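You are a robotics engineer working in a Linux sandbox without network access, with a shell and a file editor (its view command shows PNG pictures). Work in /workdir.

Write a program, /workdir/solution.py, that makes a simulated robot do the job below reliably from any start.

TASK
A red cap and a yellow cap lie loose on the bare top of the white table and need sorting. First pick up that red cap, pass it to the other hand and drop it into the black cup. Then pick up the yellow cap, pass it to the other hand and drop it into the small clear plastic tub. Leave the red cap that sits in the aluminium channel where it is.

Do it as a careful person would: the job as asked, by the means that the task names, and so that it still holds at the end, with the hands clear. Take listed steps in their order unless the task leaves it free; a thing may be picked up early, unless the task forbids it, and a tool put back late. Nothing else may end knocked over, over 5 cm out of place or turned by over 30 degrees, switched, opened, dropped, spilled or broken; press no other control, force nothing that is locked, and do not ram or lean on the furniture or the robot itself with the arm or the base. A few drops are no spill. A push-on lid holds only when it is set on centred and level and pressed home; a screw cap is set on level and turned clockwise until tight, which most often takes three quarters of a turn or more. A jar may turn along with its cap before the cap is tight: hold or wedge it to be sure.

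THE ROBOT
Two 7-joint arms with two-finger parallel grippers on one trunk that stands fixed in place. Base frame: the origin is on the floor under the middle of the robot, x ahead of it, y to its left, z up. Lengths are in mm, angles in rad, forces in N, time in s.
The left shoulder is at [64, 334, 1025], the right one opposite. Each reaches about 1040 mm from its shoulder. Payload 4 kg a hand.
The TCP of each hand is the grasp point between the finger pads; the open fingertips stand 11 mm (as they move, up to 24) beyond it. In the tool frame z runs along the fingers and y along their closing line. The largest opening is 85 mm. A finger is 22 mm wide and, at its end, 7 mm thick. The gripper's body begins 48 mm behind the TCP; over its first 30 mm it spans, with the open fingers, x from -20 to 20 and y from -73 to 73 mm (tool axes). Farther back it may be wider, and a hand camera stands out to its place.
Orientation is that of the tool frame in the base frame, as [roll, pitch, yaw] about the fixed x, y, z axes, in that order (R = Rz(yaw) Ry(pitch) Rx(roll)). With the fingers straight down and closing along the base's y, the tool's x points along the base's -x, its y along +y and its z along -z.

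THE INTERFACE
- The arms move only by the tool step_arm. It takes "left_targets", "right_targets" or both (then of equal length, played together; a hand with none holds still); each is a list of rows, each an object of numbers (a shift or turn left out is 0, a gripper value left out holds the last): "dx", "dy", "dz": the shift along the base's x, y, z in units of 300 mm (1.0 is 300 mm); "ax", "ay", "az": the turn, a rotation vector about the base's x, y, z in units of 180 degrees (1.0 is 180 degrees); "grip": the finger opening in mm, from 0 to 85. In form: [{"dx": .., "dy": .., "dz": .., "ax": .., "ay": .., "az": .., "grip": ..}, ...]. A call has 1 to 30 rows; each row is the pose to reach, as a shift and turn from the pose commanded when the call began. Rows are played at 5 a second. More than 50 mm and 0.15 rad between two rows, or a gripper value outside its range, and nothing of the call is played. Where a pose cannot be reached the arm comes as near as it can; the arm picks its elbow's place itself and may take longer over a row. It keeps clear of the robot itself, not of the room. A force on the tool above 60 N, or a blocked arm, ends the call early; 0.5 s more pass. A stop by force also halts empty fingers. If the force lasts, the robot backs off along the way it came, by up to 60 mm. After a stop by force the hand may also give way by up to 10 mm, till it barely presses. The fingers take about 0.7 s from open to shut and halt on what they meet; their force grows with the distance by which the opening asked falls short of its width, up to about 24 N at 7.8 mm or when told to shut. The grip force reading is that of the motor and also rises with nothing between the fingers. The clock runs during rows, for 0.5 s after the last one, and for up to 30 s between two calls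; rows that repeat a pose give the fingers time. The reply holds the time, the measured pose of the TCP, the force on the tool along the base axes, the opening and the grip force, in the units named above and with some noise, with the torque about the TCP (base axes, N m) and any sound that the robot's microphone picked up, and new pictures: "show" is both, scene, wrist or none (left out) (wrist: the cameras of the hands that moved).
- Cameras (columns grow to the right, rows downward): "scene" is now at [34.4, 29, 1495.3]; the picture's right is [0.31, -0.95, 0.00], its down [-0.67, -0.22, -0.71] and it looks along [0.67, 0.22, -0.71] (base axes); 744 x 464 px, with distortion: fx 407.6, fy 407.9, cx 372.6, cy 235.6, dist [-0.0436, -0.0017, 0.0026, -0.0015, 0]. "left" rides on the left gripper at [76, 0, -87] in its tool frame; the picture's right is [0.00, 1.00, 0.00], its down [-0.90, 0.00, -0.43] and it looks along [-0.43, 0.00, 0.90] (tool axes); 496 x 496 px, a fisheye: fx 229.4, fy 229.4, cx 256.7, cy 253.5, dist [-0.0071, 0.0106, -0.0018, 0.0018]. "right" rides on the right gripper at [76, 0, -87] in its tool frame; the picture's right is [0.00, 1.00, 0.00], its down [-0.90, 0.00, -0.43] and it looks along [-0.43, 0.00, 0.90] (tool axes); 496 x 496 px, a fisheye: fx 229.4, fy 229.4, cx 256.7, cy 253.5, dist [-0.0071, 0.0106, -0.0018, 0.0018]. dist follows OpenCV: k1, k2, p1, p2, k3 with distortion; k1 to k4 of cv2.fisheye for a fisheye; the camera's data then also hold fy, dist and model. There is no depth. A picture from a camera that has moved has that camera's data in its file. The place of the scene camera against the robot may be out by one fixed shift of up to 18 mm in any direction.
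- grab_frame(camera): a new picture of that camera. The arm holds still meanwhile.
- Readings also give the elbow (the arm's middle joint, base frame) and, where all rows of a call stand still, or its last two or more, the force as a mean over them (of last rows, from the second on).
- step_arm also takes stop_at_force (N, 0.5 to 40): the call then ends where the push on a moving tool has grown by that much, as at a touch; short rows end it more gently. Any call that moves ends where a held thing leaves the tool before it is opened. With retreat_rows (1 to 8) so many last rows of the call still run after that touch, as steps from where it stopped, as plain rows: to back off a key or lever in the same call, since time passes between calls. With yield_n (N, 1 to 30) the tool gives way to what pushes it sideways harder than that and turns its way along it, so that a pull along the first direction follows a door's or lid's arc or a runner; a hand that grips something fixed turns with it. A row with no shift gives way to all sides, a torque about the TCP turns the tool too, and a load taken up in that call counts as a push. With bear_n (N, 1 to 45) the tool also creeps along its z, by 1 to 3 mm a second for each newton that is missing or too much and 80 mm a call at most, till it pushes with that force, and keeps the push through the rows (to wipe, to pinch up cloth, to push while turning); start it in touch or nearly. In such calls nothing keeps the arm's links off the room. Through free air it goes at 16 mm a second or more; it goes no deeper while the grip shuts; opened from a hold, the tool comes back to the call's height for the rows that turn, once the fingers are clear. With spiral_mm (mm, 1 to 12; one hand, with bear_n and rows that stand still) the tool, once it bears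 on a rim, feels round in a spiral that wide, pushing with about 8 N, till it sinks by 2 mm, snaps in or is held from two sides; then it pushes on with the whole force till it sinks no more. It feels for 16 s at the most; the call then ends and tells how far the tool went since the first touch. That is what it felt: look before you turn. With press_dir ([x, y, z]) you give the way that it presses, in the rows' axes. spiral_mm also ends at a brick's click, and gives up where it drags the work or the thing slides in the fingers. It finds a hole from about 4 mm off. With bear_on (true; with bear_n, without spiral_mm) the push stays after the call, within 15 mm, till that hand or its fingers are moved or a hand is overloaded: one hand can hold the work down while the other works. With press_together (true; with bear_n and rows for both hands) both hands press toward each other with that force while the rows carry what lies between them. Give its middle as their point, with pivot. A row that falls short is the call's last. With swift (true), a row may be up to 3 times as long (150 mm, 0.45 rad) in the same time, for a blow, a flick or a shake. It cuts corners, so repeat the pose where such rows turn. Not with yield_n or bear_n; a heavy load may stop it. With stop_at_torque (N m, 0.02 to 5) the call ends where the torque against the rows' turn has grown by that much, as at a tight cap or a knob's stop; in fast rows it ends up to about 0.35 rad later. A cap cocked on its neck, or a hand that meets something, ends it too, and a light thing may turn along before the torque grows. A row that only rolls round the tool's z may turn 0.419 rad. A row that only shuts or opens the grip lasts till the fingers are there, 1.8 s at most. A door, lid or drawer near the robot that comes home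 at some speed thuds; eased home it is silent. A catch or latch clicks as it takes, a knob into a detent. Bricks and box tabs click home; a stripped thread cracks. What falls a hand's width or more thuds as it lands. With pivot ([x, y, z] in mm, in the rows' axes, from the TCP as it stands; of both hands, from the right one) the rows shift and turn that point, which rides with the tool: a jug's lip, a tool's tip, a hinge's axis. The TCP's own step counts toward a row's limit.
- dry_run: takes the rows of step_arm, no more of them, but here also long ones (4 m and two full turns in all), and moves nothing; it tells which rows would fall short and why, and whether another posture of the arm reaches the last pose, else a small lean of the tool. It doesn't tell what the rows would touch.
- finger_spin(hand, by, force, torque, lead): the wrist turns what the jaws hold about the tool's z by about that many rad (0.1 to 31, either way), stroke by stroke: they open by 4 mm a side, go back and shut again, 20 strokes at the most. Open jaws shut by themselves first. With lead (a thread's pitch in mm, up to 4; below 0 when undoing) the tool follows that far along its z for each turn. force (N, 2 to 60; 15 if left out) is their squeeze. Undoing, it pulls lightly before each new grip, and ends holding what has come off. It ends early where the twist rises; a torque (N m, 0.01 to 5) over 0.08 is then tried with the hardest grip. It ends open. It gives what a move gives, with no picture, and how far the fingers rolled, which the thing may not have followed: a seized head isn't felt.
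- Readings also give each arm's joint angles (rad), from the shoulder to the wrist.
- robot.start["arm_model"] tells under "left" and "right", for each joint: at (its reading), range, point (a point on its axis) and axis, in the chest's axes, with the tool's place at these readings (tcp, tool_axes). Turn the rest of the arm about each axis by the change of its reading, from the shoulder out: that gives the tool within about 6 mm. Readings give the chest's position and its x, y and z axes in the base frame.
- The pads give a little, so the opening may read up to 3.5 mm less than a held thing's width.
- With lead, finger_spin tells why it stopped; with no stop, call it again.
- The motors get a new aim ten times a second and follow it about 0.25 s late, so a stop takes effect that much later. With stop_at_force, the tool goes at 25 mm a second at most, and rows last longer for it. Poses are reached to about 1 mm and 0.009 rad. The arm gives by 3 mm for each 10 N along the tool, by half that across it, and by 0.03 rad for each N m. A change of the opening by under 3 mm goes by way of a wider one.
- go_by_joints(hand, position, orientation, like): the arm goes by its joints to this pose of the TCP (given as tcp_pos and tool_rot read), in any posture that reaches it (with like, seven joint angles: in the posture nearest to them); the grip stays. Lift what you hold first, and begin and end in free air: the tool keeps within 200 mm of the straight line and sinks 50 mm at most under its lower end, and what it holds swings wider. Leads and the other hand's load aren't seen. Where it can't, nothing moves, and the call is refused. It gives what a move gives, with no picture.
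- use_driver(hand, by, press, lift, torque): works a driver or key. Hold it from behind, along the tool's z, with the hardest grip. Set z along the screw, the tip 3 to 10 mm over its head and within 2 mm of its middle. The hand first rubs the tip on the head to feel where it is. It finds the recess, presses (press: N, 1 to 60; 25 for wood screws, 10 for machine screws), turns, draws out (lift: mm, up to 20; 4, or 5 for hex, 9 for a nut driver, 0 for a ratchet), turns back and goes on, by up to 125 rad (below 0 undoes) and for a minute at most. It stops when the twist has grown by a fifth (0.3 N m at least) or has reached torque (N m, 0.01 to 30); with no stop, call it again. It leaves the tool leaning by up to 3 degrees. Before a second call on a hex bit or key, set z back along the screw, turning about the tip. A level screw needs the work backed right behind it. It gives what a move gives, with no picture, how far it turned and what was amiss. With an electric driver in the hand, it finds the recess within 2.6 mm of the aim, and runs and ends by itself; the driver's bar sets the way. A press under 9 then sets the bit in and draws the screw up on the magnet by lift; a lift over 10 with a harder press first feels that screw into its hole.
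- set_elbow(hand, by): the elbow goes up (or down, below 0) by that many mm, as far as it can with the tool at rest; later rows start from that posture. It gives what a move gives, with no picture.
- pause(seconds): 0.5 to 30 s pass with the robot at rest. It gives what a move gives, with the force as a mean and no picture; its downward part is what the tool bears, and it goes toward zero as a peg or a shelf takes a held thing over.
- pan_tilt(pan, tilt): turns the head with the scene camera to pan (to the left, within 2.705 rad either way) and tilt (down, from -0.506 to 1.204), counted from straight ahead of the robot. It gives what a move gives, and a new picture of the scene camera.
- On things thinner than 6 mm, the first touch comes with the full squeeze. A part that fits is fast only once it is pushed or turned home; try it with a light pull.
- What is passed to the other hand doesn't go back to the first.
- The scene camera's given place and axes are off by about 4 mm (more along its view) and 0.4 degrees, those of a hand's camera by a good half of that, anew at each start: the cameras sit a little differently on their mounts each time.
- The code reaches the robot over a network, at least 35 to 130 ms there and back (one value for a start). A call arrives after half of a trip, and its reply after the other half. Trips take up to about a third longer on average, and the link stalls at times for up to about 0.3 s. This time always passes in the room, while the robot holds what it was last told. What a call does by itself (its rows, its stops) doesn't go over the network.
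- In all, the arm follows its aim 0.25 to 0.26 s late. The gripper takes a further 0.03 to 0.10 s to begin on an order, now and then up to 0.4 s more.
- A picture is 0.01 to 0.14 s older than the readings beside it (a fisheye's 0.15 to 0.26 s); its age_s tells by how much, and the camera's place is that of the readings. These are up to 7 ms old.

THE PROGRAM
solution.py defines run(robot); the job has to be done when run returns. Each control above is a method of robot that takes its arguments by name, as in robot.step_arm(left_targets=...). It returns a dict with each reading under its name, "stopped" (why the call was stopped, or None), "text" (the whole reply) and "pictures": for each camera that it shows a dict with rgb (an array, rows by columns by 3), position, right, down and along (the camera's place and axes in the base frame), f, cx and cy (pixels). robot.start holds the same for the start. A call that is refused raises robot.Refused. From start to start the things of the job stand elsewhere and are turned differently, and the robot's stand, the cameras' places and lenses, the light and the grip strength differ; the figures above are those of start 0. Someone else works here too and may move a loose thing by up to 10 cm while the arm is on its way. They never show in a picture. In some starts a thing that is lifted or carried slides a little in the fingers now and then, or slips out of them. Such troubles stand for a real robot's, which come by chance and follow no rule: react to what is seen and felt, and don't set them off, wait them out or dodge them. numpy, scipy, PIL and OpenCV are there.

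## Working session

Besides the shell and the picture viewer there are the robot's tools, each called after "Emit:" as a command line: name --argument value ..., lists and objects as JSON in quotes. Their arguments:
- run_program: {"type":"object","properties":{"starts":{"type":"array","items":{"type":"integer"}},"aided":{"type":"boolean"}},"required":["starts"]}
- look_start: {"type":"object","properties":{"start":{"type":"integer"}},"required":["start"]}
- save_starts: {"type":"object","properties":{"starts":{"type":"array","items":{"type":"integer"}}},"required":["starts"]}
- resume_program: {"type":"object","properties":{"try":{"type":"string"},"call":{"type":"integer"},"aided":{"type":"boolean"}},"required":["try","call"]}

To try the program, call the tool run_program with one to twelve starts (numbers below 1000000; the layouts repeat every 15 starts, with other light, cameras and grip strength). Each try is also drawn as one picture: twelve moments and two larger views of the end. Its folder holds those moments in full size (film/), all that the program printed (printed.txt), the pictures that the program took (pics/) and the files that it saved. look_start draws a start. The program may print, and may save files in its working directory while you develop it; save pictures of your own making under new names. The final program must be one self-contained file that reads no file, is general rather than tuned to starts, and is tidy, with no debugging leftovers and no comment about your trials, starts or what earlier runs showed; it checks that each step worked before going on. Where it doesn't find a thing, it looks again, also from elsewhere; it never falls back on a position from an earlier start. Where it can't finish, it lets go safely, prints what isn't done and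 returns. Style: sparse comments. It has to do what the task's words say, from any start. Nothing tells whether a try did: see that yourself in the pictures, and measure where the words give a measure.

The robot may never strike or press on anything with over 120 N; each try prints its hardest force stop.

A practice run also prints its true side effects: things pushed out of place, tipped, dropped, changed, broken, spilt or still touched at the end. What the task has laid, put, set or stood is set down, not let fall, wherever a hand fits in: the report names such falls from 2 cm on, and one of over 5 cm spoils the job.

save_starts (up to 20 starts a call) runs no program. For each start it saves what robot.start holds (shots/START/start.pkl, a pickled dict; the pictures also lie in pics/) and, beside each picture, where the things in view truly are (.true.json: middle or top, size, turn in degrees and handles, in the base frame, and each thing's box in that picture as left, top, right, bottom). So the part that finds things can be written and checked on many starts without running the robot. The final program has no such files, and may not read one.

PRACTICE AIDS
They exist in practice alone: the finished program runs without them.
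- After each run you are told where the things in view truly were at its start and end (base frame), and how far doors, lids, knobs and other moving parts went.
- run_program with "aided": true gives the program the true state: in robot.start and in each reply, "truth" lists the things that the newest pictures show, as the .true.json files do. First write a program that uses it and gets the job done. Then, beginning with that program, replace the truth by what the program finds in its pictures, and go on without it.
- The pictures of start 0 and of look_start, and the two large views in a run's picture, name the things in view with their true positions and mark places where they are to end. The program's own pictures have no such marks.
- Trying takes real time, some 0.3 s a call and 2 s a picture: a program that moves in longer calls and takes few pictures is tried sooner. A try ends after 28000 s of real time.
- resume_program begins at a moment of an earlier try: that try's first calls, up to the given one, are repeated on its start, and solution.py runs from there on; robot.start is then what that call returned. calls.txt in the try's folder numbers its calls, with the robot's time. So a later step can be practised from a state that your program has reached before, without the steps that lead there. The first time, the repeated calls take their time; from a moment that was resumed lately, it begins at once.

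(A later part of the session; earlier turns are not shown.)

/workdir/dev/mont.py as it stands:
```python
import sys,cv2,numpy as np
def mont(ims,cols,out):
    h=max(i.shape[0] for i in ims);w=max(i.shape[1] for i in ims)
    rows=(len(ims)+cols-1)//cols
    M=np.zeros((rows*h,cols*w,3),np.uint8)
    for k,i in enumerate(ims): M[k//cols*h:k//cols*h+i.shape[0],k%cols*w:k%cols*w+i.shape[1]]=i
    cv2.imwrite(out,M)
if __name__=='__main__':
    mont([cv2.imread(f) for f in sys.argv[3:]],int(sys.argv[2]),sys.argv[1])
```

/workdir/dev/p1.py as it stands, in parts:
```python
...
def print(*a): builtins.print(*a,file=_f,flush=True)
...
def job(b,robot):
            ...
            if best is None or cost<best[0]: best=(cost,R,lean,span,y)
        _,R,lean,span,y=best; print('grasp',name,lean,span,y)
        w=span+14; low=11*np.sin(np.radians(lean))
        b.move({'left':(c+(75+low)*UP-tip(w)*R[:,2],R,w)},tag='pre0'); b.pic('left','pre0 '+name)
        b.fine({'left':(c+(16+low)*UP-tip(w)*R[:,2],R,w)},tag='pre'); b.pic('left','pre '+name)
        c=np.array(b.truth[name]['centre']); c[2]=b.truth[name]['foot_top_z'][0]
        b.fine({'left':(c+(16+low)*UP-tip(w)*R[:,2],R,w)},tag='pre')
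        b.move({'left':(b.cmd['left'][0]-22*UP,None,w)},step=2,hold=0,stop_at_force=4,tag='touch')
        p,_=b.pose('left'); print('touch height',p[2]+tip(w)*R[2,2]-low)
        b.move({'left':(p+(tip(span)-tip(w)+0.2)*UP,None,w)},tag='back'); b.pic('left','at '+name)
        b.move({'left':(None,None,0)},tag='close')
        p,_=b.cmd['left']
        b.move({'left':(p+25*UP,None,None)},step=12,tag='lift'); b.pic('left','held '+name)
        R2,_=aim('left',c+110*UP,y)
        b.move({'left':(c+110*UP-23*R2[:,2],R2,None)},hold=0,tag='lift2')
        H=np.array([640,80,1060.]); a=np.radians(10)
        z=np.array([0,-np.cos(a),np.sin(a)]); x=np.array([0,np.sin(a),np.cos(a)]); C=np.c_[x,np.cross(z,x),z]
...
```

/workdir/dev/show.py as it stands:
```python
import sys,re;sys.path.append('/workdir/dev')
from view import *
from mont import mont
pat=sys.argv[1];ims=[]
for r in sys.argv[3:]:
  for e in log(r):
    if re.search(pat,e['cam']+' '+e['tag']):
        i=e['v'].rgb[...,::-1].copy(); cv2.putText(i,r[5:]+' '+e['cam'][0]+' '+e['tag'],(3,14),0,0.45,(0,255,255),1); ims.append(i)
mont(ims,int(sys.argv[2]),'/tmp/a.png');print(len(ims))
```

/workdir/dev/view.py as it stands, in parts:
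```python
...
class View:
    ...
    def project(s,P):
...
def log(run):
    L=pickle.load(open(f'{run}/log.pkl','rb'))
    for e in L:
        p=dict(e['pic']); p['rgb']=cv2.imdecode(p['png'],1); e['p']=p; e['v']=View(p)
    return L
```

Emit:
run_program --starts '[8,9,10,11,12,13,14]' --aided true

```text
start 8: the program ran to its end; ended at 151 s after 102 calls; force stops 0; side effects: none; picture: runs/007_start8/film.png
truly, at the start (base frame, mm): red plastic cap middle [694.0, 79.0, 855.0], turned -175.0 degrees; sorting cup middle [736.0, -202.0, 882.0], turned -133.0 degrees; yellow plastic cap middle [521.0, -17.0, 855.0], turned -134.0 degrees; spare parts box middle [583.0, 116.0, 880.0], turned 90.0 degrees
truly, at the end (base frame, mm): sorting cup middle [736.0, -202.0, 882.0], turned -133.0 degrees; yellow plastic cap middle [587.0, 117.0, 859.0], turned -176.0 degrees; spare parts box middle [583.0, 116.0, 880.0], turned 90.0 degrees; sensor cable middle [670.0, -643.0, 838.0]
truly, parts that move: vacuum regulator knob turns from -60 (shut) to 60 (open) degrees: -0 at the start, -0 to -0 on the way, -0 at the end; pen release button slides from 0 (shut) to 2 (open) mm: -0 at the start, -0 to -0 on the way, -0 at the end; top right table drawer slides from 0 (shut) to 380 (open) mm: 0 at the start, 0 to 0 on the way, 0 at the end

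start 9: the program ran to its end; ended at 143 s after 99 calls; force stops 0; side effects: none; picture: runs/007_start9/film.png
truly, at the start (base frame, mm): red plastic cap middle [634.0, 399.0, 855.0], turned -29.0 degrees; sorting cup middle [816.0, -186.0, 882.0], turned -63.0 degrees; yellow plastic cap middle [749.0, 232.0, 855.0], turned -130.0 degrees; spare parts box middle [631.0, -122.0, 880.0], turned 30.0 degrees
truly, at the end (base frame, mm): sorting cup middle [816.0, -186.0, 882.0], turned -63.0 degrees; yellow plastic cap middle [632.0, -124.0, 859.0], turned 124.0 degrees; spare parts box middle [631.0, -122.0, 880.0], turned 30.0 degrees; sensor cable middle [670.0, -643.0, 838.0]
truly, parts that move: vacuum regulator knob turns from -60 (shut) to 60 (open) degrees: -0 at the start, -0 to -0 on the way, -0 at the end; pen release button slides from 0 (shut) to 2 (open) mm: -0 at the start, -0 to -0 on the way, -0 at the end; top left table drawer slides from 0 (shut) to 380 (open) mm: 0 at the start, 0 to 0 on the way, 0 at the end; top right table drawer slides from 0 (shut) to 380 (open) mm: 0 at the start, 0 to 0 on the way, 0 at the end

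start 10: the program ran to its end; ended at 137 s after 99 calls; force stops 0; side effects: none; picture: runs/007_start10/film.png
truly, at the start (base frame, mm): red plastic cap middle [742.0, 135.0, 855.0], turned 168.0 degrees; sorting cup middle [763.0, -306.0, 882.0], turned -46.0 degrees; yellow plastic cap middle [591.0, 265.0, 855.0], turned -46.0 degrees; spare parts box middle [553.0, -234.0, 880.0], turned 110.0 degrees
truly, at the end (base frame, mm): red plastic cap middle [766.0, -307.0, 859.0], turned -84.0 degrees; sorting cup middle [763.0, -306.0, 882.0], turned -46.0 degrees; yellow plastic cap middle [570.0, -231.0, 859.0], turned -77.0 degrees; spare parts box middle [553.0, -234.0, 880.0], turned 110.0 degrees
truly, parts that move: pen release button slides from 0 (shut) to 2 (open) mm: -0 at the start, -0 to -0 on the way, -0 at the end; top left table drawer slides from 0 (shut) to 380 (open) mm: 0 at the start, 0 to 0 on the way, 0 at the end; vacuum regulator knob turns from -60 (shut) to 60 (open) degrees: -0 at the start, -0 to -0 on the way, -0 at the end; top right table drawer slides from 0 (shut) to 380 (open) mm: 0 at the start, 0 to 0 on the way, 0 at the end

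start 11: the program ran to its end; ended at 143 s after 97 calls; force stops 0; side effects: none; picture: runs/007_start11/film.png
truly, at the start (base frame, mm): red plastic cap middle [604.0, 271.0, 855.0], turned -122.0 degrees; sorting cup middle [820.0, -198.0, 882.0], turned -44.0 degrees; yellow plastic cap middle [720.0, 305.0, 855.0], turned 57.0 degrees; spare parts box middle [604.0, 6.0, 880.0], turned -112.0 degrees
truly, at the end (base frame, mm): sorting cup middle [821.0, -198.0, 882.0], turned -44.0 degrees; yellow plastic cap middle [595.0, -8.0, 859.0], turned -28.0 degrees; spare parts box middle [604.0, 6.0, 880.0], turned -112.0 degrees
truly, parts that move: pen release button slides from 0 (shut) to 2 (open) mm: -0 at the start, -0 to -0 on the way, -0 at the end; top left table drawer slides from 0 (shut) to 380 (open) mm: 0 at the start, 0 to 0 on the way, 0 at the end; vacuum regulator knob turns from -60 (shut) to 60 (open) degrees: -0 at the start, -0 to -0 on the way, -0 at the end; top right table drawer slides from 0 (shut) to 380 (open) mm: 0 at the start, 0 to 0 on the way, 0 at the end

start 12: the program ran to its end; ended at 135 s after 94 calls; force stops 0; side effects: none; picture: runs/007_start12/film.png
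truly, at the start (base frame, mm): red plastic cap middle [581.0, 121.0, 855.0], turned 158.0 degrees; sorting cup middle [817.0, -278.0, 882.0], turned 137.0 degrees; yellow plastic cap middle [606.0, 238.0, 855.0], turned 163.0 degrees; spare parts box middle [582.0, -6.0, 880.0], turned -40.0 degrees
truly, at the end (base frame, mm): sorting cup middle [817.0, -278.0, 882.0], turned 137.0 degrees; yellow plastic cap middle [592.0, -14.0, 859.0], turned -6.0 degrees; spare parts box middle [582.0, -6.0, 880.0], turned -40.0 degrees; sensor cable middle [670.0, -643.0, 838.0]
truly, parts that move: vacuum regulator knob turns from -60 (shut) to 60 (open) degrees: -0 at the start, -0 to -0 on the way, -0 at the end; pen release button slides from 0 (shut) to 2 (open) mm: -0 at the start, -0 to -0 on the way, -0 at the end; top right table drawer slides from 0 (shut) to 380 (open) mm: 0 at the start, 0 to 0 on the way, 0 at the end; pump switch turns from -10 (shut) to 10 (open) degrees: -10 at the start, -10 to -10 on the way, -10 at the end; top left table drawer slides from 0 (shut) to 380 (open) mm: 0 at the start, 0 to 0 on the way, 0 at the end

start 13: the program ran to its end; ended at 140 s after 100 calls; force stops 0; side effects: none; picture: runs/007_start13/film.png
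truly, at the start (base frame, mm): red plastic cap middle [530.0, 325.0, 855.0], turned 112.0 degrees; sorting cup middle [737.0, -253.0, 882.0], turned -135.0 degrees; yellow plastic cap middle [496.0, 5.0, 858.0], turned -142.0 degrees; spare parts box middle [585.0, -137.0, 880.0], turned -4.0 degrees
truly, at the end (base frame, mm): sorting cup middle [737.0, -253.0, 882.0], turned -135.0 degrees; yellow plastic cap middle [590.0, -125.0, 859.0], turned -9.0 degrees; spare parts box middle [585.0, -137.0, 880.0], turned -4.0 degrees
truly, parts that move: pen release button slides from 0 (shut) to 2 (open) mm: -0 at the start, -0 to -0 on the way, -0 at the end; top left table drawer slides from 0 (shut) to 380 (open) mm: 0 at the start, 0 to 0 on the way, 0 at the end; vacuum regulator knob turns from -60 (shut) to 60 (open) degrees: -0 at the start, -0 to -0 on the way, -0 at the end; top right table drawer slides from 0 (shut) to 380 (open) mm: 0 at the start, 0 to 0 on the way, 0 at the end

start 14: the program ran to its end; ended at 136 s after 96 calls; force stops 0; side effects: none; picture: runs/007_start14/film.png
truly, at the start (base frame, mm): red plastic cap middle [645.0, 261.0, 855.0], turned 55.0 degrees; sorting cup middle [851.0, -223.0, 882.0], turned -57.0 degrees; yellow plastic cap middle [614.0, -36.0, 855.0], turned -114.0 degrees; spare parts box middle [671.0, -225.0, 880.0], turned -66.0 degrees
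truly, at the end (base frame, mm): sorting cup middle [851.0, -223.0, 882.0], turned -58.0 degrees; yellow plastic cap middle [667.0, -211.0, 859.0], turned -156.0 degrees; spare parts box middle [671.0, -225.0, 880.0], turned -66.0 degrees
truly, parts that move: pen release button slides from 0 (shut) to 2 (open) mm: -0 at the start, -0 to -0 on the way, -0 at the end; top left table drawer slides from 0 (shut) to 380 (open) mm: 0 at the start, 0 to 0 on the way, 0 at the end; vacuum regulator knob turns from -60 (shut) to 60 (open) degrees: -0 at the start, -0 to -0 on the way, -0 at the end; top right table drawer slides from 0 (shut) to 380 (open) mm: 0 at the start, 0 to 0 on the way, 0 at the end
```

```bash
cd /workdir; grep -A6 'lift2' runs/006_start7/log.txt | cut -c1-250; grep -E 'sound|heard|thud' -r runs/006_start7/log.txt; for r in runs/00[67]_*; do echo $r $(grep -E '^grasp|^touch h' $r/log.txt | sed 's/plastic cap//;s/touch height//' | cut -c1-28| tr '\n' ' ') $(grep -E '^(close|take|off) ' $r/log.txt | sed 's/.* w \([0-9.]*\).*/\1/' | tr '\n' ' '); done; cat runs/00[67]_*/log.txt | grep -E '^(meet|off|over) l' | sed 's/.*el //' | tr -d '[],' | sort -k3 -n | head -3;  cat runs/00[67]_*/log.txt | grep -E '^[a-z]* r ' | sed 's/.*el //' | tr -d '[],' | sort -k3 -n | head -3; grep -h stopped runs/00[67]_*/log.txt | grep -v ^touch | cut -c1-200
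python3 dev/show.py 'scene slip|left (held|at)' 3 runs/006_start7
```

```text
lift2 l [708.3, 272.8, 982.3] err [1.3, -1.2, -0.7] 0.2 F [0.2, 0.9, -1.0] w 29.8 [0.1, 0.9, -0.0, 0.6, 0.0, 1.6, -0.1] el [396.0, 308.0, 1276.0] 
clock: 55.8
left_tcp_pos: [641.1, 103.2, 1054.9]
left_tool_rot: [0.023, -1.394, 1.55]
left_contact_force: [0.1, -0.5, 0.3]
left_mean force: [-0.33, -0.21, -0.28]
left_moment: [-0.01, 0.01, 0.0]
heard: thud
runs/006_start0 grasp red 0 30 -62.00000000 850.0274864012944 grasp yellow 0 24 9.9999999 850.251862688237 30.0 24.1 49.8 23.8 29.8 44.0
runs/006_start2 grasp red 0 30 -111.0000000 850.1274864012944 grasp yellow 0 24 13.0 850.351862688237 30.1 24.1 50.2 24.1 30.1 44.1
runs/006_start3 grasp red 0 30 23.999999999 850.1274864012944 grasp yellow 0 30 -97.99999 850.2274864012944 29.7 23.8 49.8 30.2 23.9 50.3
runs/006_start4 grasp red 0 30 -69.0 850.3274864012944 grasp yellow 2 30 -77.0 850.2568551645776 30.2 23.8 50.2 29.9 24.1 50.1
runs/006_start5 grasp red 0 30 85.0 850.3274864012944 grasp yellow 0 30 21.000000 850.1274864012944 30.0 23.9 49.6 29.9 23.9 50.0
runs/006_start6 grasp red 0 30 -56.00000000 850.0274864012944 grasp yellow 0 30 -9.999999 850.2274864012944 30.1 24.3 50.1 30.0 24.0 49.8
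runs/006_start7 grasp red 0 30 1.9999999999 850.1274864012944 29.8
runs/007_start10 grasp red 2 24 -12.00000000 850.1817039405296 grasp yellow 0 30 44.0 850.1274864012944 24.1 29.7 44.0 30.4 24.3 50.0
runs/007_start11 grasp red 0 30 -32.0 850.2274864012944 grasp yellow 0 30 -32.99999 849.8274864012944 30.1 24.1 50.0 30.2 24.1 49.9
runs/007_start12 grasp red 0 30 -111.9999999 850.2274864012944 grasp yellow 0 30 72.999999 850.1274864012944 30.0 23.9 49.9 30.1 23.9 50.1
runs/007_start13 grasp red 0 30 21.999999999 850.1274864012944 grasp yellow 0 24 38.000000 853.451862688237 29.7 23.8 49.9 24.2 29.8 44.0
runs/007_start14 grasp red 0 30 -35.00000000 850.0274864012944 grasp yellow 0 30 -24.00000 850.1274864012944 29.9 24.0 49.6 30.1 24.1 49.7
runs/007_start8 grasp red 0 30 -85.0 850.3274864012944 grasp yellow 0 30 -43.99999 853.3274864012944 30.1 24.0 50.1 30.5 23.8 50.6
runs/007_start9 grasp red 0 30 60.999999999 850.2274864012944 grasp yellow 0 30 -40.0 850.1274864012944 30.3 24.0 49.8 29.7 24.3 49.7
372.0 545.0 843.0 
376.0 542.0 844.0 
377.0 543.0 845.0 
432.0 -251.0 1209.0 
432.0 -251.0 1209.0 
432.0 -251.0 1209.0 
stopped in row 20 (left hand): the held thing left the tool; the commanded pose is now the measured one
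3
```

View /workdir/runs/006_start7/film.png

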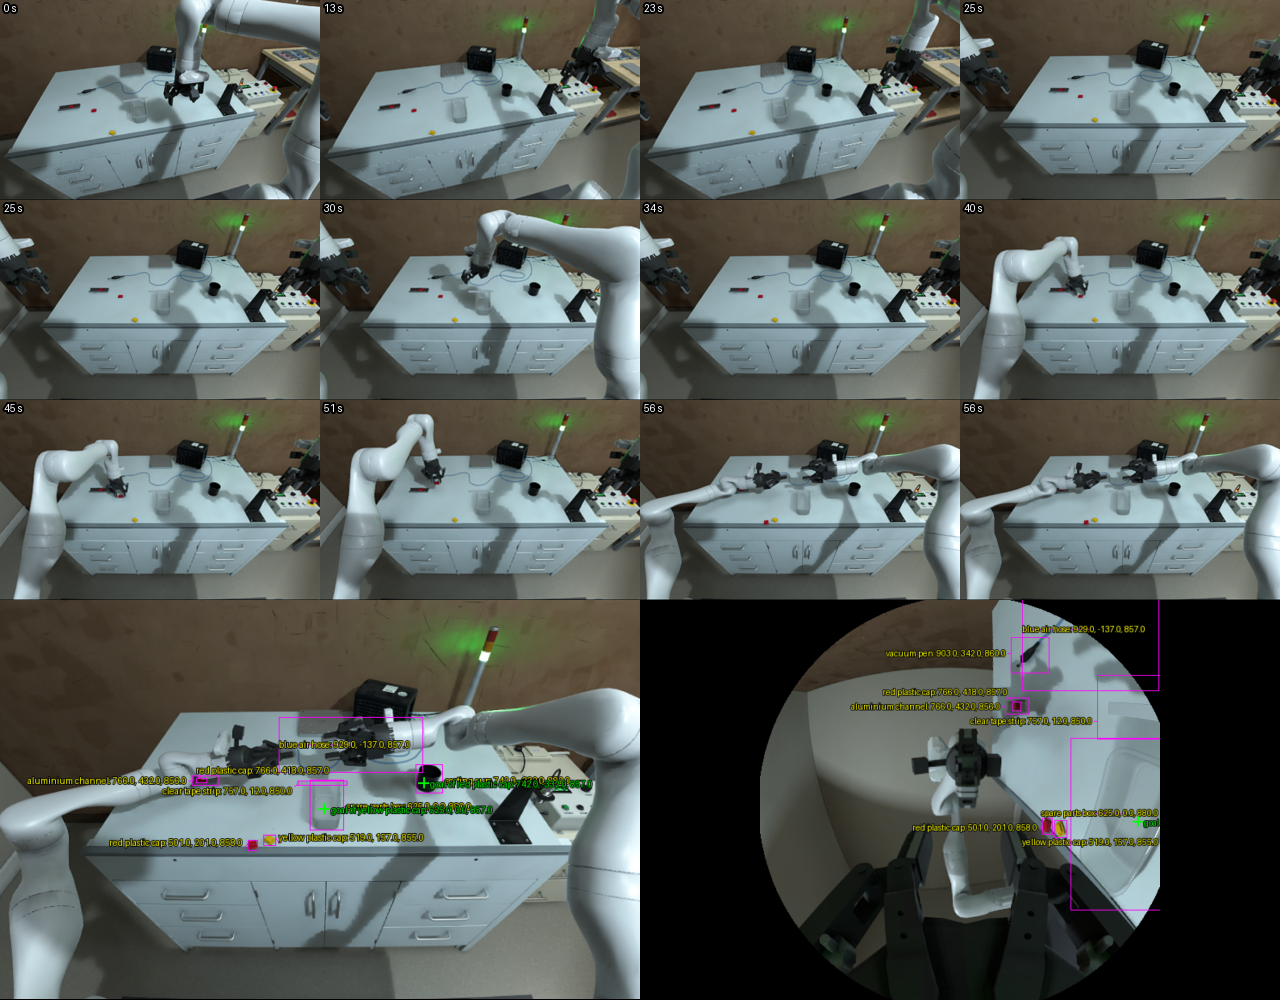

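```bash
cd /workdir; cat > /tmp/t.py <<'E'
import sys;sys.path.append('/workdir/dev')
from view import *
from mont import mont
ims=[]
runs=sorted(glob.glob('runs/00[567]_*'))
for r in runs[:8]:
    for e in log(r):
        if e['tag'] in('survey','over spare parts box','rim spare parts box','inside spare parts box'):
            t=e['truth']['spare parts box'];c=np.array(t['centre']);a=np.radians(t['yaw'])
            U,V=np.meshgrid(np.arange(-120,120,1.),np.arange(-80,80,1.))
            P=np.stack([c[0]+U*np.cos(a)+V*np.sin(a),c[1]+U*np.sin(a)-V*np.cos(a),U*0+910],-1)
            uv=e['v'].project(P).astype(np.float32)
            ims.append(cv2.remap(e['v'].rgb,uv[...,0],uv[...,1],cv2.INTER_CUBIC)[...,::-1])
    while len(ims)%6: ims.append(ims[0]*0)
mont(ims,6,'/tmp/a.png')
E
python3 /tmp/t.py
```

```text
(no output)
```

View /tmp/a.png

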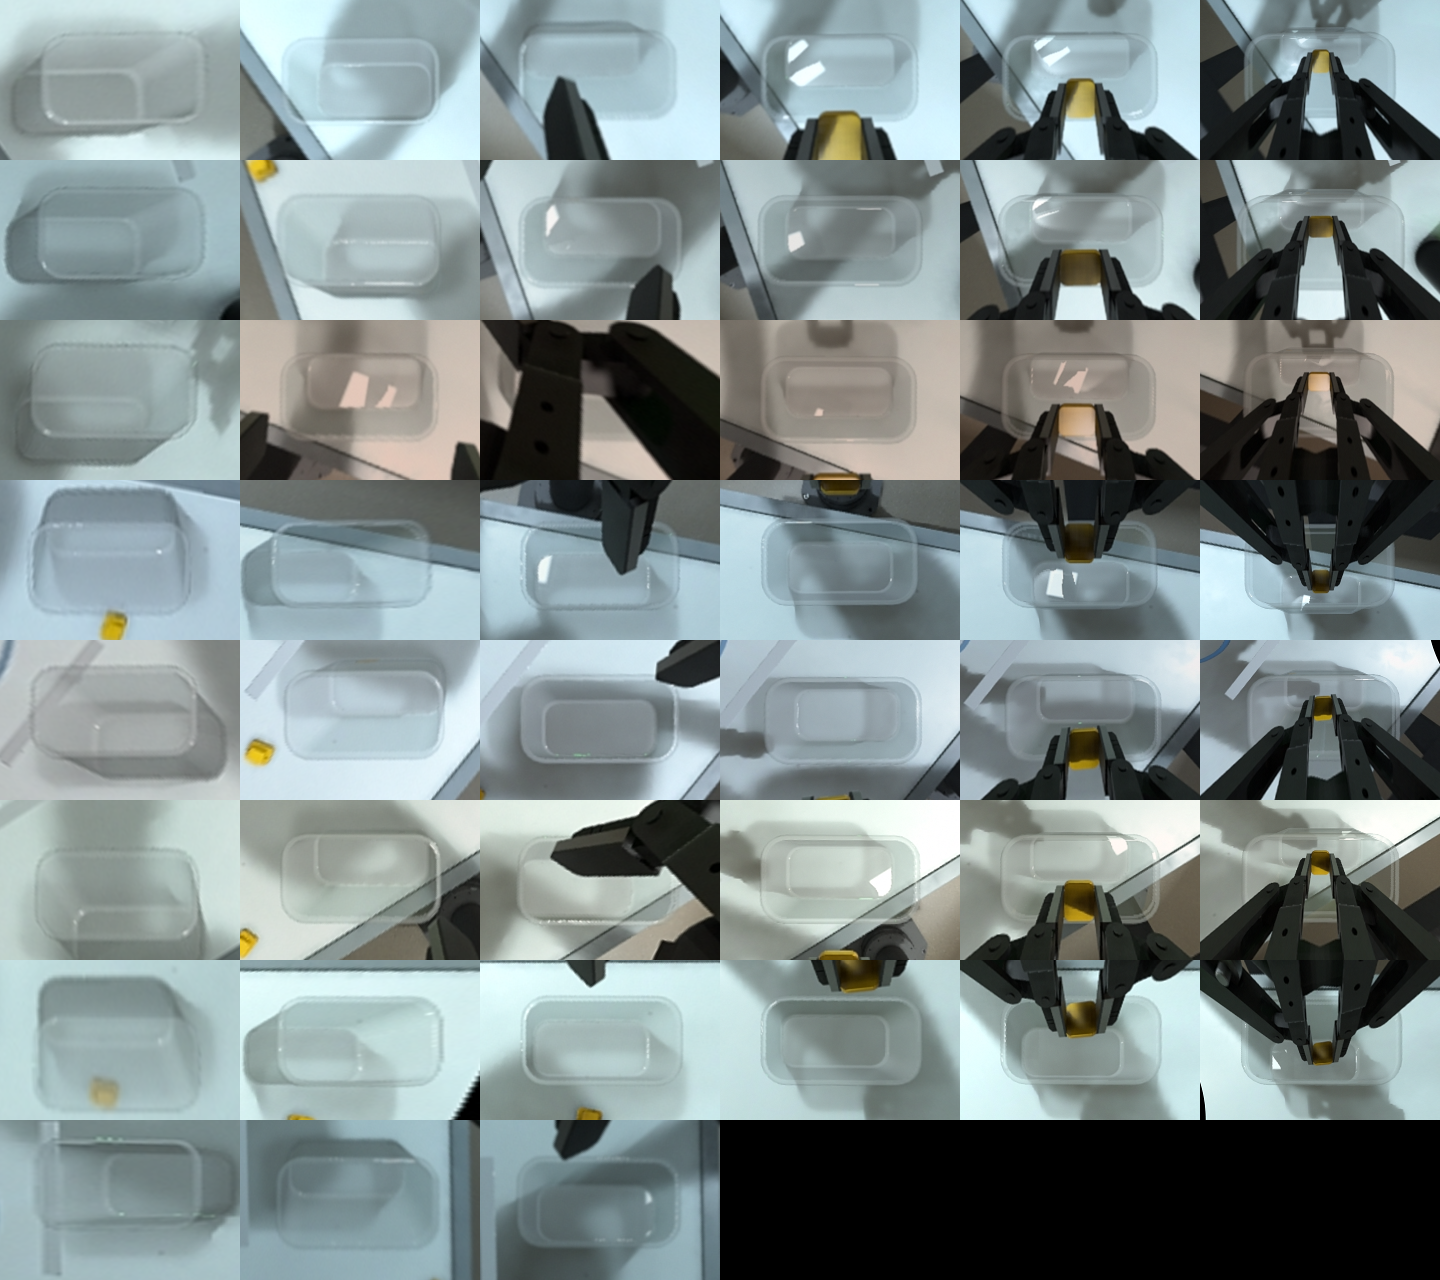

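```bash
cd /workdir; cat > dev/tub.py <<'E'
import sys;sys.path.append('/workdir/dev')
from view import *
import time
def outline(a,b,r,step=2.0):
    pts=[];nrm=[]
    for k,(sx,sy) in enumerate(((1,1),(-1,1),(-1,-1),(1,-1))):
        t=np.radians(90*k+np.linspace(0,90,max(3,int(r*1.57/step)),endpoint=False))
        n=np.c_[np.cos(t),np.sin(t)]; c=np.array([sx*(a-r),sy*(b-r)])
        pts.append(c+r*n);nrm.append(n)
        e=np.array([-np.sin(k*np.pi/2),np.cos(k*np.pi/2)]); L=2*((a,b)[k%2]-r)
        s=np.arange(0,L,step)[:,None]; pts.append(c+r*e+s*np.array([-e[1],e[0]]));nrm.append(np.tile(e,(len(s),1)))
    return np.vstack(pts),np.vstack(nrm)
def field(v,xs,ys,z,eps,sig):
    X,Y=np.meshgrid(xs,ys,indexing='ij')
    P=np.stack([X,Y,X*0+z],-1)
    uv=v.project(P).astype(np.float32)
    src=np.log(cv2.GaussianBlur(v.rgb.astype(np.float32),(0,0),0.7)+10)
    im=cv2.remap(src,uv[...,0],uv[...,1],cv2.INTER_LINEAR,borderValue=0)
    ok=cv2.erode((im.max(2)>np.log(55)).astype(np.uint8),np.ones((5,5)))
    res=xs[1]-xs[0]
    gx=cv2.Sobel(im,cv2.CV_32F,0,1)/(8*res);gy=cv2.Sobel(im,cv2.CV_32F,1,0)/(8*res)
    f=lambda a:cv2.GaussianBlur(a.mean(2),(0,0),sig/res)
    xx,yy,xy=f(gx*gx),f(gy*gy),f(gx*gy)
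    n=xx+yy+eps**2
    return np.dstack([(xx-yy)/n*ok,2*xy/n*ok]).astype(np.float32)
def search(v,eps=0.002,sig=1.5,res=2.,dim=(79,43,22),box=(400,1000,-450,450)):
    xs=np.arange(box[0]-100,box[1]+100,res);ys=np.arange(box[2]-100,box[3]+100,res)
    F=field(v,xs,ys,910,eps,sig)
    p,n=outline(*dim);h=int(100/res);out=[]
    for yaw in range(0,180,4):
        a=np.radians(yaw);R=np.array([[np.cos(a),-np.sin(a)],[np.sin(a),np.cos(a)]])
        q=np.rint(p@R.T/res).astype(int)+h;t=2*(np.arctan2(n[:,1],n[:,0])+a)
        T=np.zeros((2*h+1,2*h+1,2),np.float32);np.add.at(T,(q[:,0],q[:,1]),np.c_[np.cos(t),np.sin(t)]/len(t))
        out.append(cv2.matchTemplate(F,T,cv2.TM_CCORR))
    S=np.array(out);return S,xs[h:-h],ys[h:-h]
if __name__=='__main__':
  runs=sorted(glob.glob('runs/00[567]_*'));E=[]
  for r in runs:
    for e in log(r):
        if e['tag'] in('survey','over spare parts box','rim spare parts box','inside spare parts box','check spare parts box'): E.append((r,e))
  for eps,sig in eval(sys.argv[1]):
    res={}
    for r,e in E:
        t=e['truth']['spare parts box'];c=np.array(t['centre'])
        S,xs,ys=search(e['v'],eps,sig)
        D=np.hypot(xs[:,None]-c[0],ys[None]-c[1]);A=abs((np.arange(0,180,4)-t['yaw']+90)%180-90)
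        near=(D[None]<25)&(A[:,None,None]<12)
        k=np.unravel_index((S*near).argmax(),S.shape)
        res.setdefault(e['cam']+' '+e['tag'][:6],[]).append((S[k],(S*~near).max(),D[k[1:]]))
    print(eps,sig)
    for k,a in res.items():
        a=np.array(a);print('  ',k,'true min/med %.2f %.2f false med/max %.2f %.2f wrong %d/%d errmax %.1f'%(a[:,0].min(),np.median(a[:,0]),np.median(a[:,1]),a[:,1].max(),(a[:,1]>a[:,0]).sum(),len(a),a[:,2].max()))
E
time python3 dev/tub.py "[(0.002,1.5),(0.004,1.5),(0.001,1.5)]"
```

```text
0.002 1.5
   scene survey true min/med 0.59 0.71 false med/max 0.68 0.72 wrong 4/15 errmax 23.1
   right survey true min/med 0.17 0.77 false med/max 0.64 0.74 wrong 9/30 errmax 24.1
   right over s true min/med 0.61 0.82 false med/max 0.65 0.75 wrong 1/14 errmax 5.1
   right rim sp true min/med 0.52 0.62 false med/max 0.52 0.74 wrong 3/14 errmax 6.7
   right inside true min/med 0.26 0.47 false med/max 0.43 0.67 wrong 6/14 errmax 10.8
   right check  true min/med 0.64 0.78 false med/max 0.63 0.77 wrong 1/14 errmax 6.3
0.004 1.5
   scene survey true min/med 0.52 0.64 false med/max 0.63 0.70 wrong 7/15 errmax 23.1
   right survey true min/med 0.16 0.73 false med/max 0.60 0.70 wrong 8/30 errmax 24.1
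   right over s true min/med 0.58 0.79 false med/max 0.61 0.70 wrong 1/14 errmax 5.1
   right rim sp true min/med 0.50 0.61 false med/max 0.50 0.72 wrong 2/14 errmax 6.7
   right inside true min/med 0.25 0.45 false med/max 0.41 0.67 wrong 6/14 errmax 10.0
   right check  true min/med 0.61 0.76 false med/max 0.60 0.70 wrong 1/14 errmax 6.3
0.001 1.5
   scene survey true min/med 0.62 0.74 false med/max 0.70 0.73 wrong 4/15 errmax 23.1
   right survey true min/med 0.17 0.78 false med/max 0.66 0.77 wrong 9/30 errmax 24.1
   right over s true min/med 0.62 0.83 false med/max 0.66 0.76 wrong 1/14 errmax 5.0
   right rim sp true min/med 0.52 0.62 false med/max 0.55 0.75 wrong 4/14 errmax 6.7
   right inside true min/med 0.26 0.47 false med/max 0.43 0.67 wrong 7/14 errmax 10.8
   right check  true min/med 0.66 0.79 false med/max 0.65 0.79 wrong 2/14 errmax 6.3
real	8m29.338s
user	8m27.306s
sys	0m1.540s
```

```bash
cd /workdir; cat > dev/tub.py <<'E'
import sys;sys.path.append('/workdir/dev')
from view import *
import time
from scipy import fft
def outline(a,b,r,n=24):
    t=(np.arange(4*n)+.5)/(4*n)*2*np.pi
    N=np.c_[np.cos(t),np.sin(t)]; P=np.sign(N)*[a-r,b-r]+r*N
    s=np.linspace(-1,1,n*2)[:,None]; pts=[P];nrm=[N];w=[np.full(len(P),W[0]/len(P))]
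    for k,(e,d) in enumerate((([a,0],[0,b-r]),([0,b],[a-r,0]))):
        for sg in (1,-1):
            pts.append(sg*np.array(e)+s*d); nrm.append(np.tile(np.sign(e),(len(s),1))); w.append(np.full(len(s),W[1+k]/2/len(s)))
    return np.vstack(pts),np.vstack(nrm),np.hstack(w)
W=(.45,.25,.3)
def field(v,xs,ys,z,eps,sig,hp):
    X,Y=np.meshgrid(xs,ys,indexing='ij')
    P=np.stack([X,Y,X*0+z],-1)
    uv=v.project(P).astype(np.float32)
    src=np.log(cv2.GaussianBlur(v.rgb.astype(np.float32),(0,0),0.6).mean(2)+10)
    im=cv2.remap(src,uv[...,0],uv[...,1],cv2.INTER_LINEAR,borderValue=0)
    res=xs[1]-xs[0]
    ok=cv2.erode((im>np.log(60)).astype(np.uint8),np.ones((5,5)))
    if hp: im=im-cv2.GaussianBlur(im,(0,0),hp/res)
    gx=cv2.Sobel(im,cv2.CV_32F,0,1)/(8*res);gy=cv2.Sobel(im,cv2.CV_32F,1,0)/(8*res)
    f=lambda a:cv2.GaussianBlur(a,(0,0),sig/res)
    xx,yy,xy=f(gx*gx),f(gy*gy),f(gx*gy)
    n=xx+yy+eps**2
    return ((xx-yy+2j*xy)/n*ok).astype(np.complex64),ok
TC={}
def search(v,eps,sig,hp,dim=(79,43,22),res=2.):
    xs=340+res*np.arange(320);ys=-448+res*np.arange(448)
    F,ok=field(v,xs,ys,910,eps,sig,hp)
    if dim not in TC:
        p,n,w=outline(*dim);Ts=[]
        for yaw in range(0,180,4):
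            a=np.radians(yaw);R=np.array([[np.cos(a),-np.sin(a)],[np.sin(a),np.cos(a)]])
            q=np.rint(p@R.T/res).astype(int);t=2*(np.arctan2(n[:,1],n[:,0])+a)
            T=np.zeros(F.shape,np.complex64);np.add.at(T,(q[:,0],q[:,1]),w*np.exp(1j*t));Ts.append(np.conj(fft.fft2(T)))
        TC[dim]=np.array(Ts)
    S=fft.ifft2(fft.fft2(F)*TC[dim]).real
    return S[:,45:-45,45:-45],xs[45:-45],ys[45:-45]
if __name__=='__main__':
  runs=sorted(glob.glob('runs/00[567]_*'));E=[]
  for r in runs:
    for e in log(r):
        if e['tag'] in('survey','over spare parts box','rim spare parts box','check spare parts box'): E.append((r,e))
  for par in eval(sys.argv[1]):
    res={}
    for r,e in E:
        t=e['truth']['spare parts box'];c=np.array(t['centre'])
        S,xs,ys=search(e['v'],*par)
        D=np.hypot(xs[:,None]-c[0],ys[None]-c[1]);A=abs((np.arange(0,180,4)-t['yaw']+90)%180-90)
        near=(D[None]<(32 if e['cam']=='scene' else 20))&(A[:,None,None]<12)
        k=np.unravel_index((S*near).argmax(),S.shape)
        res.setdefault(e['cam']+' '+e['tag'][:6],[]).append((S[k],(S*~near).max(),D[k[1:]]))
    print(par)
    for k,a in res.items():
        a=np.array(a);print('  ',k,'true min/med %.2f %.2f false med/max %.2f %.2f wrong %d/%d errmax %.1f'%(a[:,0].min(),np.median(a[:,0]),np.median(a[:,1]),a[:,1].max(),(a[:,1]>a[:,0]).sum(),len(a),a[:,2].max()))
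E
time python3 dev/tub.py "[(0.002,1.5,0),(0.001,1.5,2.5),(0.002,1.5,2.5),(0.001,2.5,2.5),(0.001,1.5,2.5,(79,43,26)),(0.001,1.5,2.5,(78,42,20))]"
```

```text
(0.002, 1.5, 0)
   scene survey true min/med 0.63 0.70 false med/max 0.61 0.66 wrong 1/15 errmax 27.1
   right survey true min/med 0.15 0.75 false med/max 0.60 0.67 wrong 8/30 errmax 18.7
   right over s true min/med 0.65 0.81 false med/max 0.60 0.73 wrong 0/14 errmax 6.0
   right rim sp true min/med 0.53 0.65 false med/max 0.49 0.66 wrong 1/14 errmax 6.3
   right check  true min/med 0.64 0.75 false med/max 0.59 0.70 wrong 0/14 errmax 6.3
(0.001, 1.5, 2.5)
   scene survey true min/med 0.58 0.73 false med/max 0.60 0.70 wrong 0/15 errmax 31.3
   right survey true min/med 0.13 0.81 false med/max 0.66 0.74 wrong 9/30 errmax 18.7
   right over s true min/med 0.72 0.85 false med/max 0.63 0.70 wrong 0/14 errmax 6.7
   right rim sp true min/med 0.55 0.68 false med/max 0.52 0.72 wrong 0/14 errmax 5.0
   right check  true min/med 0.66 0.82 false med/max 0.61 0.73 wrong 0/14 errmax 8.5
(0.002, 1.5, 2.5)
   scene survey true min/med 0.40 0.61 false med/max 0.53 0.62 wrong 2/15 errmax 27.1
   right survey true min/med 0.12 0.76 false med/max 0.63 0.70 wrong 8/30 errmax 18.7
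   right over s true min/med 0.69 0.82 false med/max 0.59 0.67 wrong 0/14 errmax 5.0
   right rim sp true min/med 0.52 0.66 false med/max 0.49 0.69 wrong 0/14 errmax 4.5
   right check  true min/med 0.62 0.80 false med/max 0.58 0.67 wrong 0/14 errmax 6.1
(0.001, 2.5, 2.5)
   scene survey true min/med 0.57 0.72 false med/max 0.60 0.70 wrong 0/15 errmax 31.3
   right survey true min/med 0.13 0.79 false med/max 0.69 0.75 wrong 11/30 errmax 18.7
   right over s true min/med 0.70 0.84 false med/max 0.64 0.72 wrong 0/14 errmax 6.7
   right rim sp true min/med 0.52 0.66 false med/max 0.52 0.74 wrong 2/14 errmax 6.7
   right check  true min/med 0.63 0.80 false med/max 0.61 0.74 wrong 0/14 errmax 8.5
(0.001, 1.5, 2.5, (79, 43, 26))
   scene survey true min/med 0.58 0.72 false med/max 0.61 0.70 wrong 2/15 errmax 31.3
   right survey true min/med 0.14 0.80 false med/max 0.70 0.77 wrong 9/30 errmax 18.7
   right over s true min/med 0.76 0.88 false med/max 0.65 0.71 wrong 0/14 errmax 5.0
   right rim sp true min/med 0.56 0.68 false med/max 0.53 0.76 wrong 1/14 errmax 6.7
   right check  true min/med 0.69 0.84 false med/max 0.64 0.77 wrong 0/14 errmax 8.5
(0.001, 1.5, 2.5, (78, 42, 20))
   scene survey true min/med 0.53 0.71 false med/max 0.57 0.67 wrong 1/15 errmax 29.6
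   right survey true min/med 0.13 0.80 false med/max 0.66 0.73 wrong 8/30 errmax 18.0
   right over s true min/med 0.75 0.86 false med/max 0.63 0.71 wrong 0/14 errmax 5.0
   right rim sp true min/med 0.57 0.69 false med/max 0.52 0.70 wrong 0/14 errmax 6.1
   right check  true min/med 0.68 0.82 false med/max 0.61 0.73 wrong 0/14 errmax 6.1
real	2m41.335s
user	1m31.538s
sys	1m8.939s
```

```bash
cd /workdir; cat > /tmp/t.py <<'E'
import sys;sys.path.append('/workdir/dev')
from tub import *
from mont import mont
ims=[]
runs=sorted(glob.glob('runs/00[567]_*'))
for r in runs[1:13:2]:
    for e in log(r):
        if e['tag'] in('over spare parts box',) or e['tag']=='survey':
            S,xs,ys=search(e['v'],0.001,1.5,2.5,(79,43,24))
            t=e['truth']['spare parts box'];c=np.array(t['centre'])
            D=np.hypot(xs[:,None]-c[0],ys[None]-c[1]);A=abs((np.arange(0,180,4)-t['yaw']+90)%180-90)
            near=(D[None]<(32 if e['cam']=='scene' else 20))&(A[:,None,None]<12)
            X,Y=np.meshgrid(340+2.*np.arange(320),-448+2.*np.arange(448),indexing='ij')
            F,ok=field(e['v'],X[:,0],Y[0],910,0.001,1.5,2.5)
            im=cv2.cvtColor(np.dstack([(np.angle(F)%(2*np.pi)/2/np.pi*180),ok*0+255,abs(F)*255]).astype(np.uint8),cv2.COLOR_HSV2BGR)
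            for M in (S*~near,):
                k=np.unravel_index(M.argmax(),S.shape);a=np.radians(4*k[0]);p,_,_=outline(79,43,24,6)
                p=p@np.array([[np.cos(a),np.sin(a)],[-np.sin(a),np.cos(a)]])+[xs[k[1]],ys[k[2]]]
                for q in p: cv2.circle(im,(int((q[1]+448)/2),int((q[0]-340)/2)),1,(255,255,255),-1)
            ims.append(im[::-1,::-1][20:,30:-45])
mont(ims[:16],4,'/tmp/a.png')
E
python3 /tmp/t.py
```

```text
(no output)
```

View /tmp/a.png

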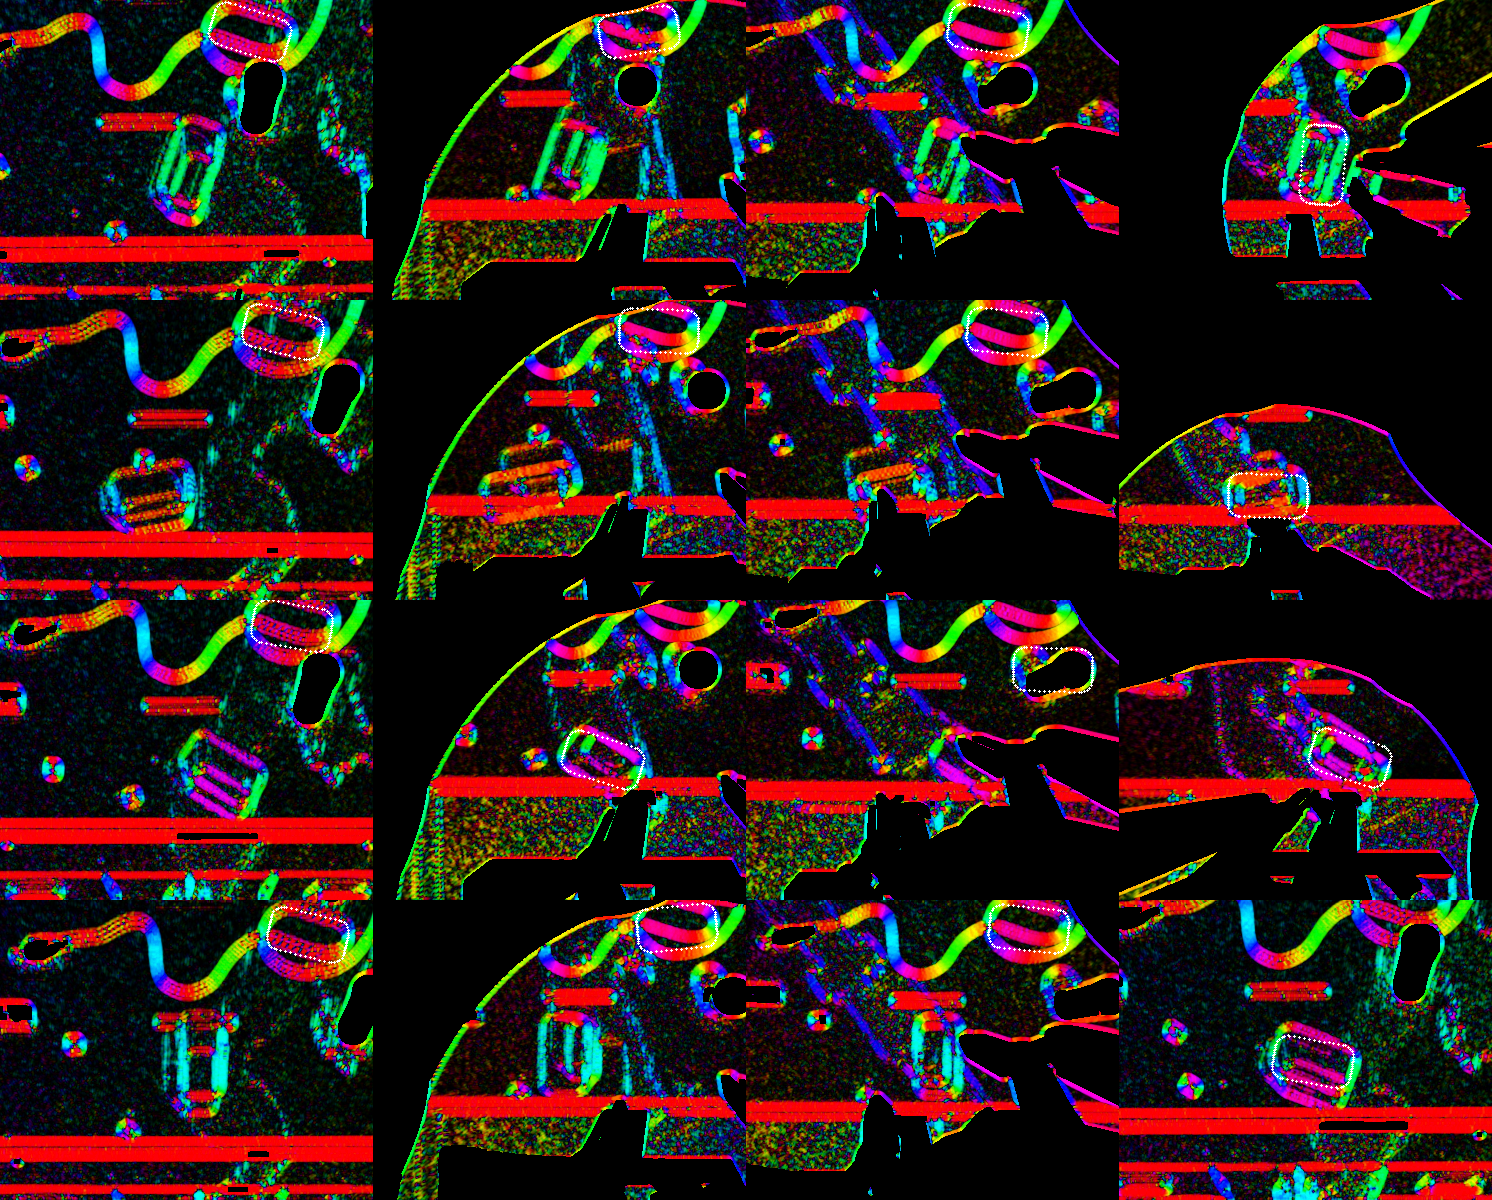

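```bash
cd /workdir; python3 - <<'E'
s=open('dev/tub.py').read()
a=s.index('def field');b=s.index('TC={}')
s=s[:a]+'''def field(v,xs,ys,z,eps,sig,hp,k=0.5,wide=4):
    X,Y=np.meshgrid(xs,ys,indexing='ij')
    P=np.stack([X,Y,X*0+z],-1)
    uv=v.project(P).astype(np.float32)
    src=np.log(cv2.GaussianBlur(v.rgb.astype(np.float32),(0,0),0.6)+10)
    col=cv2.remap(src,uv[...,0],uv[...,1],cv2.INTER_LINEAR,borderValue=0)
    im=col.mean(2)
    res=xs[1]-xs[0]
    lit=im>np.log(60)
    hue=col[...,2]-col[...,0]
    white=np.median(hue[im>np.percentile(im[lit],60)])
    ok=cv2.erode((lit&(hue-white<0.2)).astype(np.uint8),np.ones((7,7)))
    if hp: im=im-cv2.GaussianBlur(im,(0,0),hp/res)
    gx=cv2.Sobel(im,cv2.CV_32F,0,1)/(8*res);gy=cv2.Sobel(im,cv2.CV_32F,1,0)/(8*res)
    f=lambda a:cv2.GaussianBlur(a,(0,0),sig/res)
    xx,yy,xy=f(gx*gx),f(gy*gy),f(gx*gy)
    n=xx+yy+eps**2+k*cv2.GaussianBlur(xx+yy,(0,0),wide/res)
    return ((xx-yy+2j*xy)/n*ok*(1+k)).astype(np.complex64),ok
'''+s[b:]
s=s.replace("def search(v,eps,sig,hp,dim=(79,43,22),res=2.):","def search(v,eps,sig,hp,k,wide,dim=(79,43,24),res=2.):").replace("910,eps,sig,hp)","910,eps,sig,hp,k,wide)")
s=s.replace("(S[k],(S*~near).max(),D[k[1:]])","(S[k],(S*~near).max(),D[k[1:]],S.max(0)[D>70].max())").replace("errmax %.1f'","errmax %.1f farmax %.2f'").replace("a[:,2].max()))","a[:,2].max(),a[:,3].max()))")
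s=s.replace("E.append((r,e))","""
            t=e['truth']['spare parts box'];uv=e['v'].project(np.array(t['centre'])+[0,0,30])
            if e['cam']=='scene' or uv[1]<250: E.append((r,e))""")
open('dev/tub.py','w').write(s)
E
export MALLOC_TRIM_THRESHOLD_=2000000000 MALLOC_MMAP_THRESHOLD_=2000000000; time python3 dev/tub.py "[(0.001,1.5,2.5,0,4),(0.001,1.5,2.5,0.5,4),(0.0007,1.5,2.5,1,6),(0.001,1.5,0,1,6),(0.0005,1.2,1.5,0.5,6)]"
```

```text
(0.001, 1.5, 2.5, 0, 4)
   scene survey true min/med 0.58 0.73 false med/max 0.54 0.70 wrong 0/15 errmax 31.3 farmax 0.50
   right survey true min/med 0.69 0.84 false med/max 0.62 0.75 wrong 0/14 errmax 12.0 farmax 0.53
   right over s true min/med 0.72 0.86 false med/max 0.63 0.71 wrong 0/14 errmax 6.7 farmax 0.55
   right check  true min/med 0.67 0.83 false med/max 0.59 0.68 wrong 0/13 errmax 8.1 farmax 0.56
(0.001, 1.5, 2.5, 0.5, 4)
   scene survey true min/med 0.63 0.76 false med/max 0.55 0.71 wrong 0/15 errmax 27.3 farmax 0.51
   right survey true min/med 0.73 0.87 false med/max 0.61 0.71 wrong 0/14 errmax 9.2 farmax 0.46
   right over s true min/med 0.71 0.88 false med/max 0.61 0.70 wrong 0/14 errmax 6.3 farmax 0.47
   right check  true min/med 0.69 0.86 false med/max 0.58 0.66 wrong 0/13 errmax 8.0 farmax 0.48
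(0.0007, 1.5, 2.5, 1, 6)
   scene survey true min/med 0.72 0.83 false med/max 0.59 0.78 wrong 0/15 errmax 27.3 farmax 0.56
   right survey true min/med 0.78 0.94 false med/max 0.65 0.75 wrong 0/14 errmax 10.8 farmax 0.52
   right over s true min/med 0.74 0.93 false med/max 0.65 0.74 wrong 0/14 errmax 6.3 farmax 0.52
   right check  true min/med 0.71 0.90 false med/max 0.62 0.74 wrong 0/13 errmax 6.0 farmax 0.52
(0.001, 1.5, 0, 1, 6)
   scene survey true min/med 0.71 0.79 false med/max 0.64 0.70 wrong 0/15 errmax 29.1 farmax 0.69
   right survey true min/med 0.79 0.89 false med/max 0.62 0.70 wrong 0/14 errmax 12.2 farmax 0.66
   right over s true min/med 0.55 0.91 false med/max 0.66 0.73 wrong 0/14 errmax 6.0 farmax 0.66
   right check  true min/med 0.65 0.79 false med/max 0.58 0.75 wrong 1/13 errmax 4.5 farmax 0.61
(0.0005, 1.2, 1.5, 0.5, 6)
   scene survey true min/med 0.64 0.76 false med/max 0.52 0.70 wrong 0/15 errmax 27.3 farmax 0.52
   right survey true min/med 0.72 0.88 false med/max 0.61 0.70 wrong 0/14 errmax 10.4 farmax 0.47
   right over s true min/med 0.74 0.91 false med/max 0.62 0.71 wrong 0/14 errmax 6.3 farmax 0.48
   right check  true min/med 0.69 0.87 false med/max 0.58 0.68 wrong 0/13 errmax 8.0 farmax 0.48
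real	1m0.342s
user	0m54.373s
sys	0m6.051s
```

```bash
cd /workdir; cat > /tmp/t.py <<'E'
import sys;sys.path.append('/workdir/dev')
from view import *
from mont import mont
ims=[]
runs=sorted(glob.glob('runs/00[567]_*'))
for r in runs:
    row=[]
    for e in log(r):
        tg=e['tag'].split()
        for nm in ('red plastic cap','yellow plastic cap'):
          if (tg[0] in('hover','pre0','pre','at') and tg[1]==nm.split()[0]) or (tg[0]=='survey' and e['cam']=='scene'):
            t=e['truth'][nm];c=np.array(t['centre'])
            U,V=np.meshgrid(np.arange(-40,40,.55),np.arange(-30,30,.55))
            P=np.stack([c[0]-V,c[1]-U,U*0+c[2]],-1)
            uv=e['v'].project(P).astype(np.float32)
            row.append(cv2.remap(e['v'].rgb,uv[...,0],uv[...,1],cv2.INTER_CUBIC)[...,::-1])
    while len(row)<10: row.append(row[0]*0)
    ims+=row
mont(ims,10,'/tmp/a.png')
E
python3 /tmp/t.py
```

```text
(no output)
```

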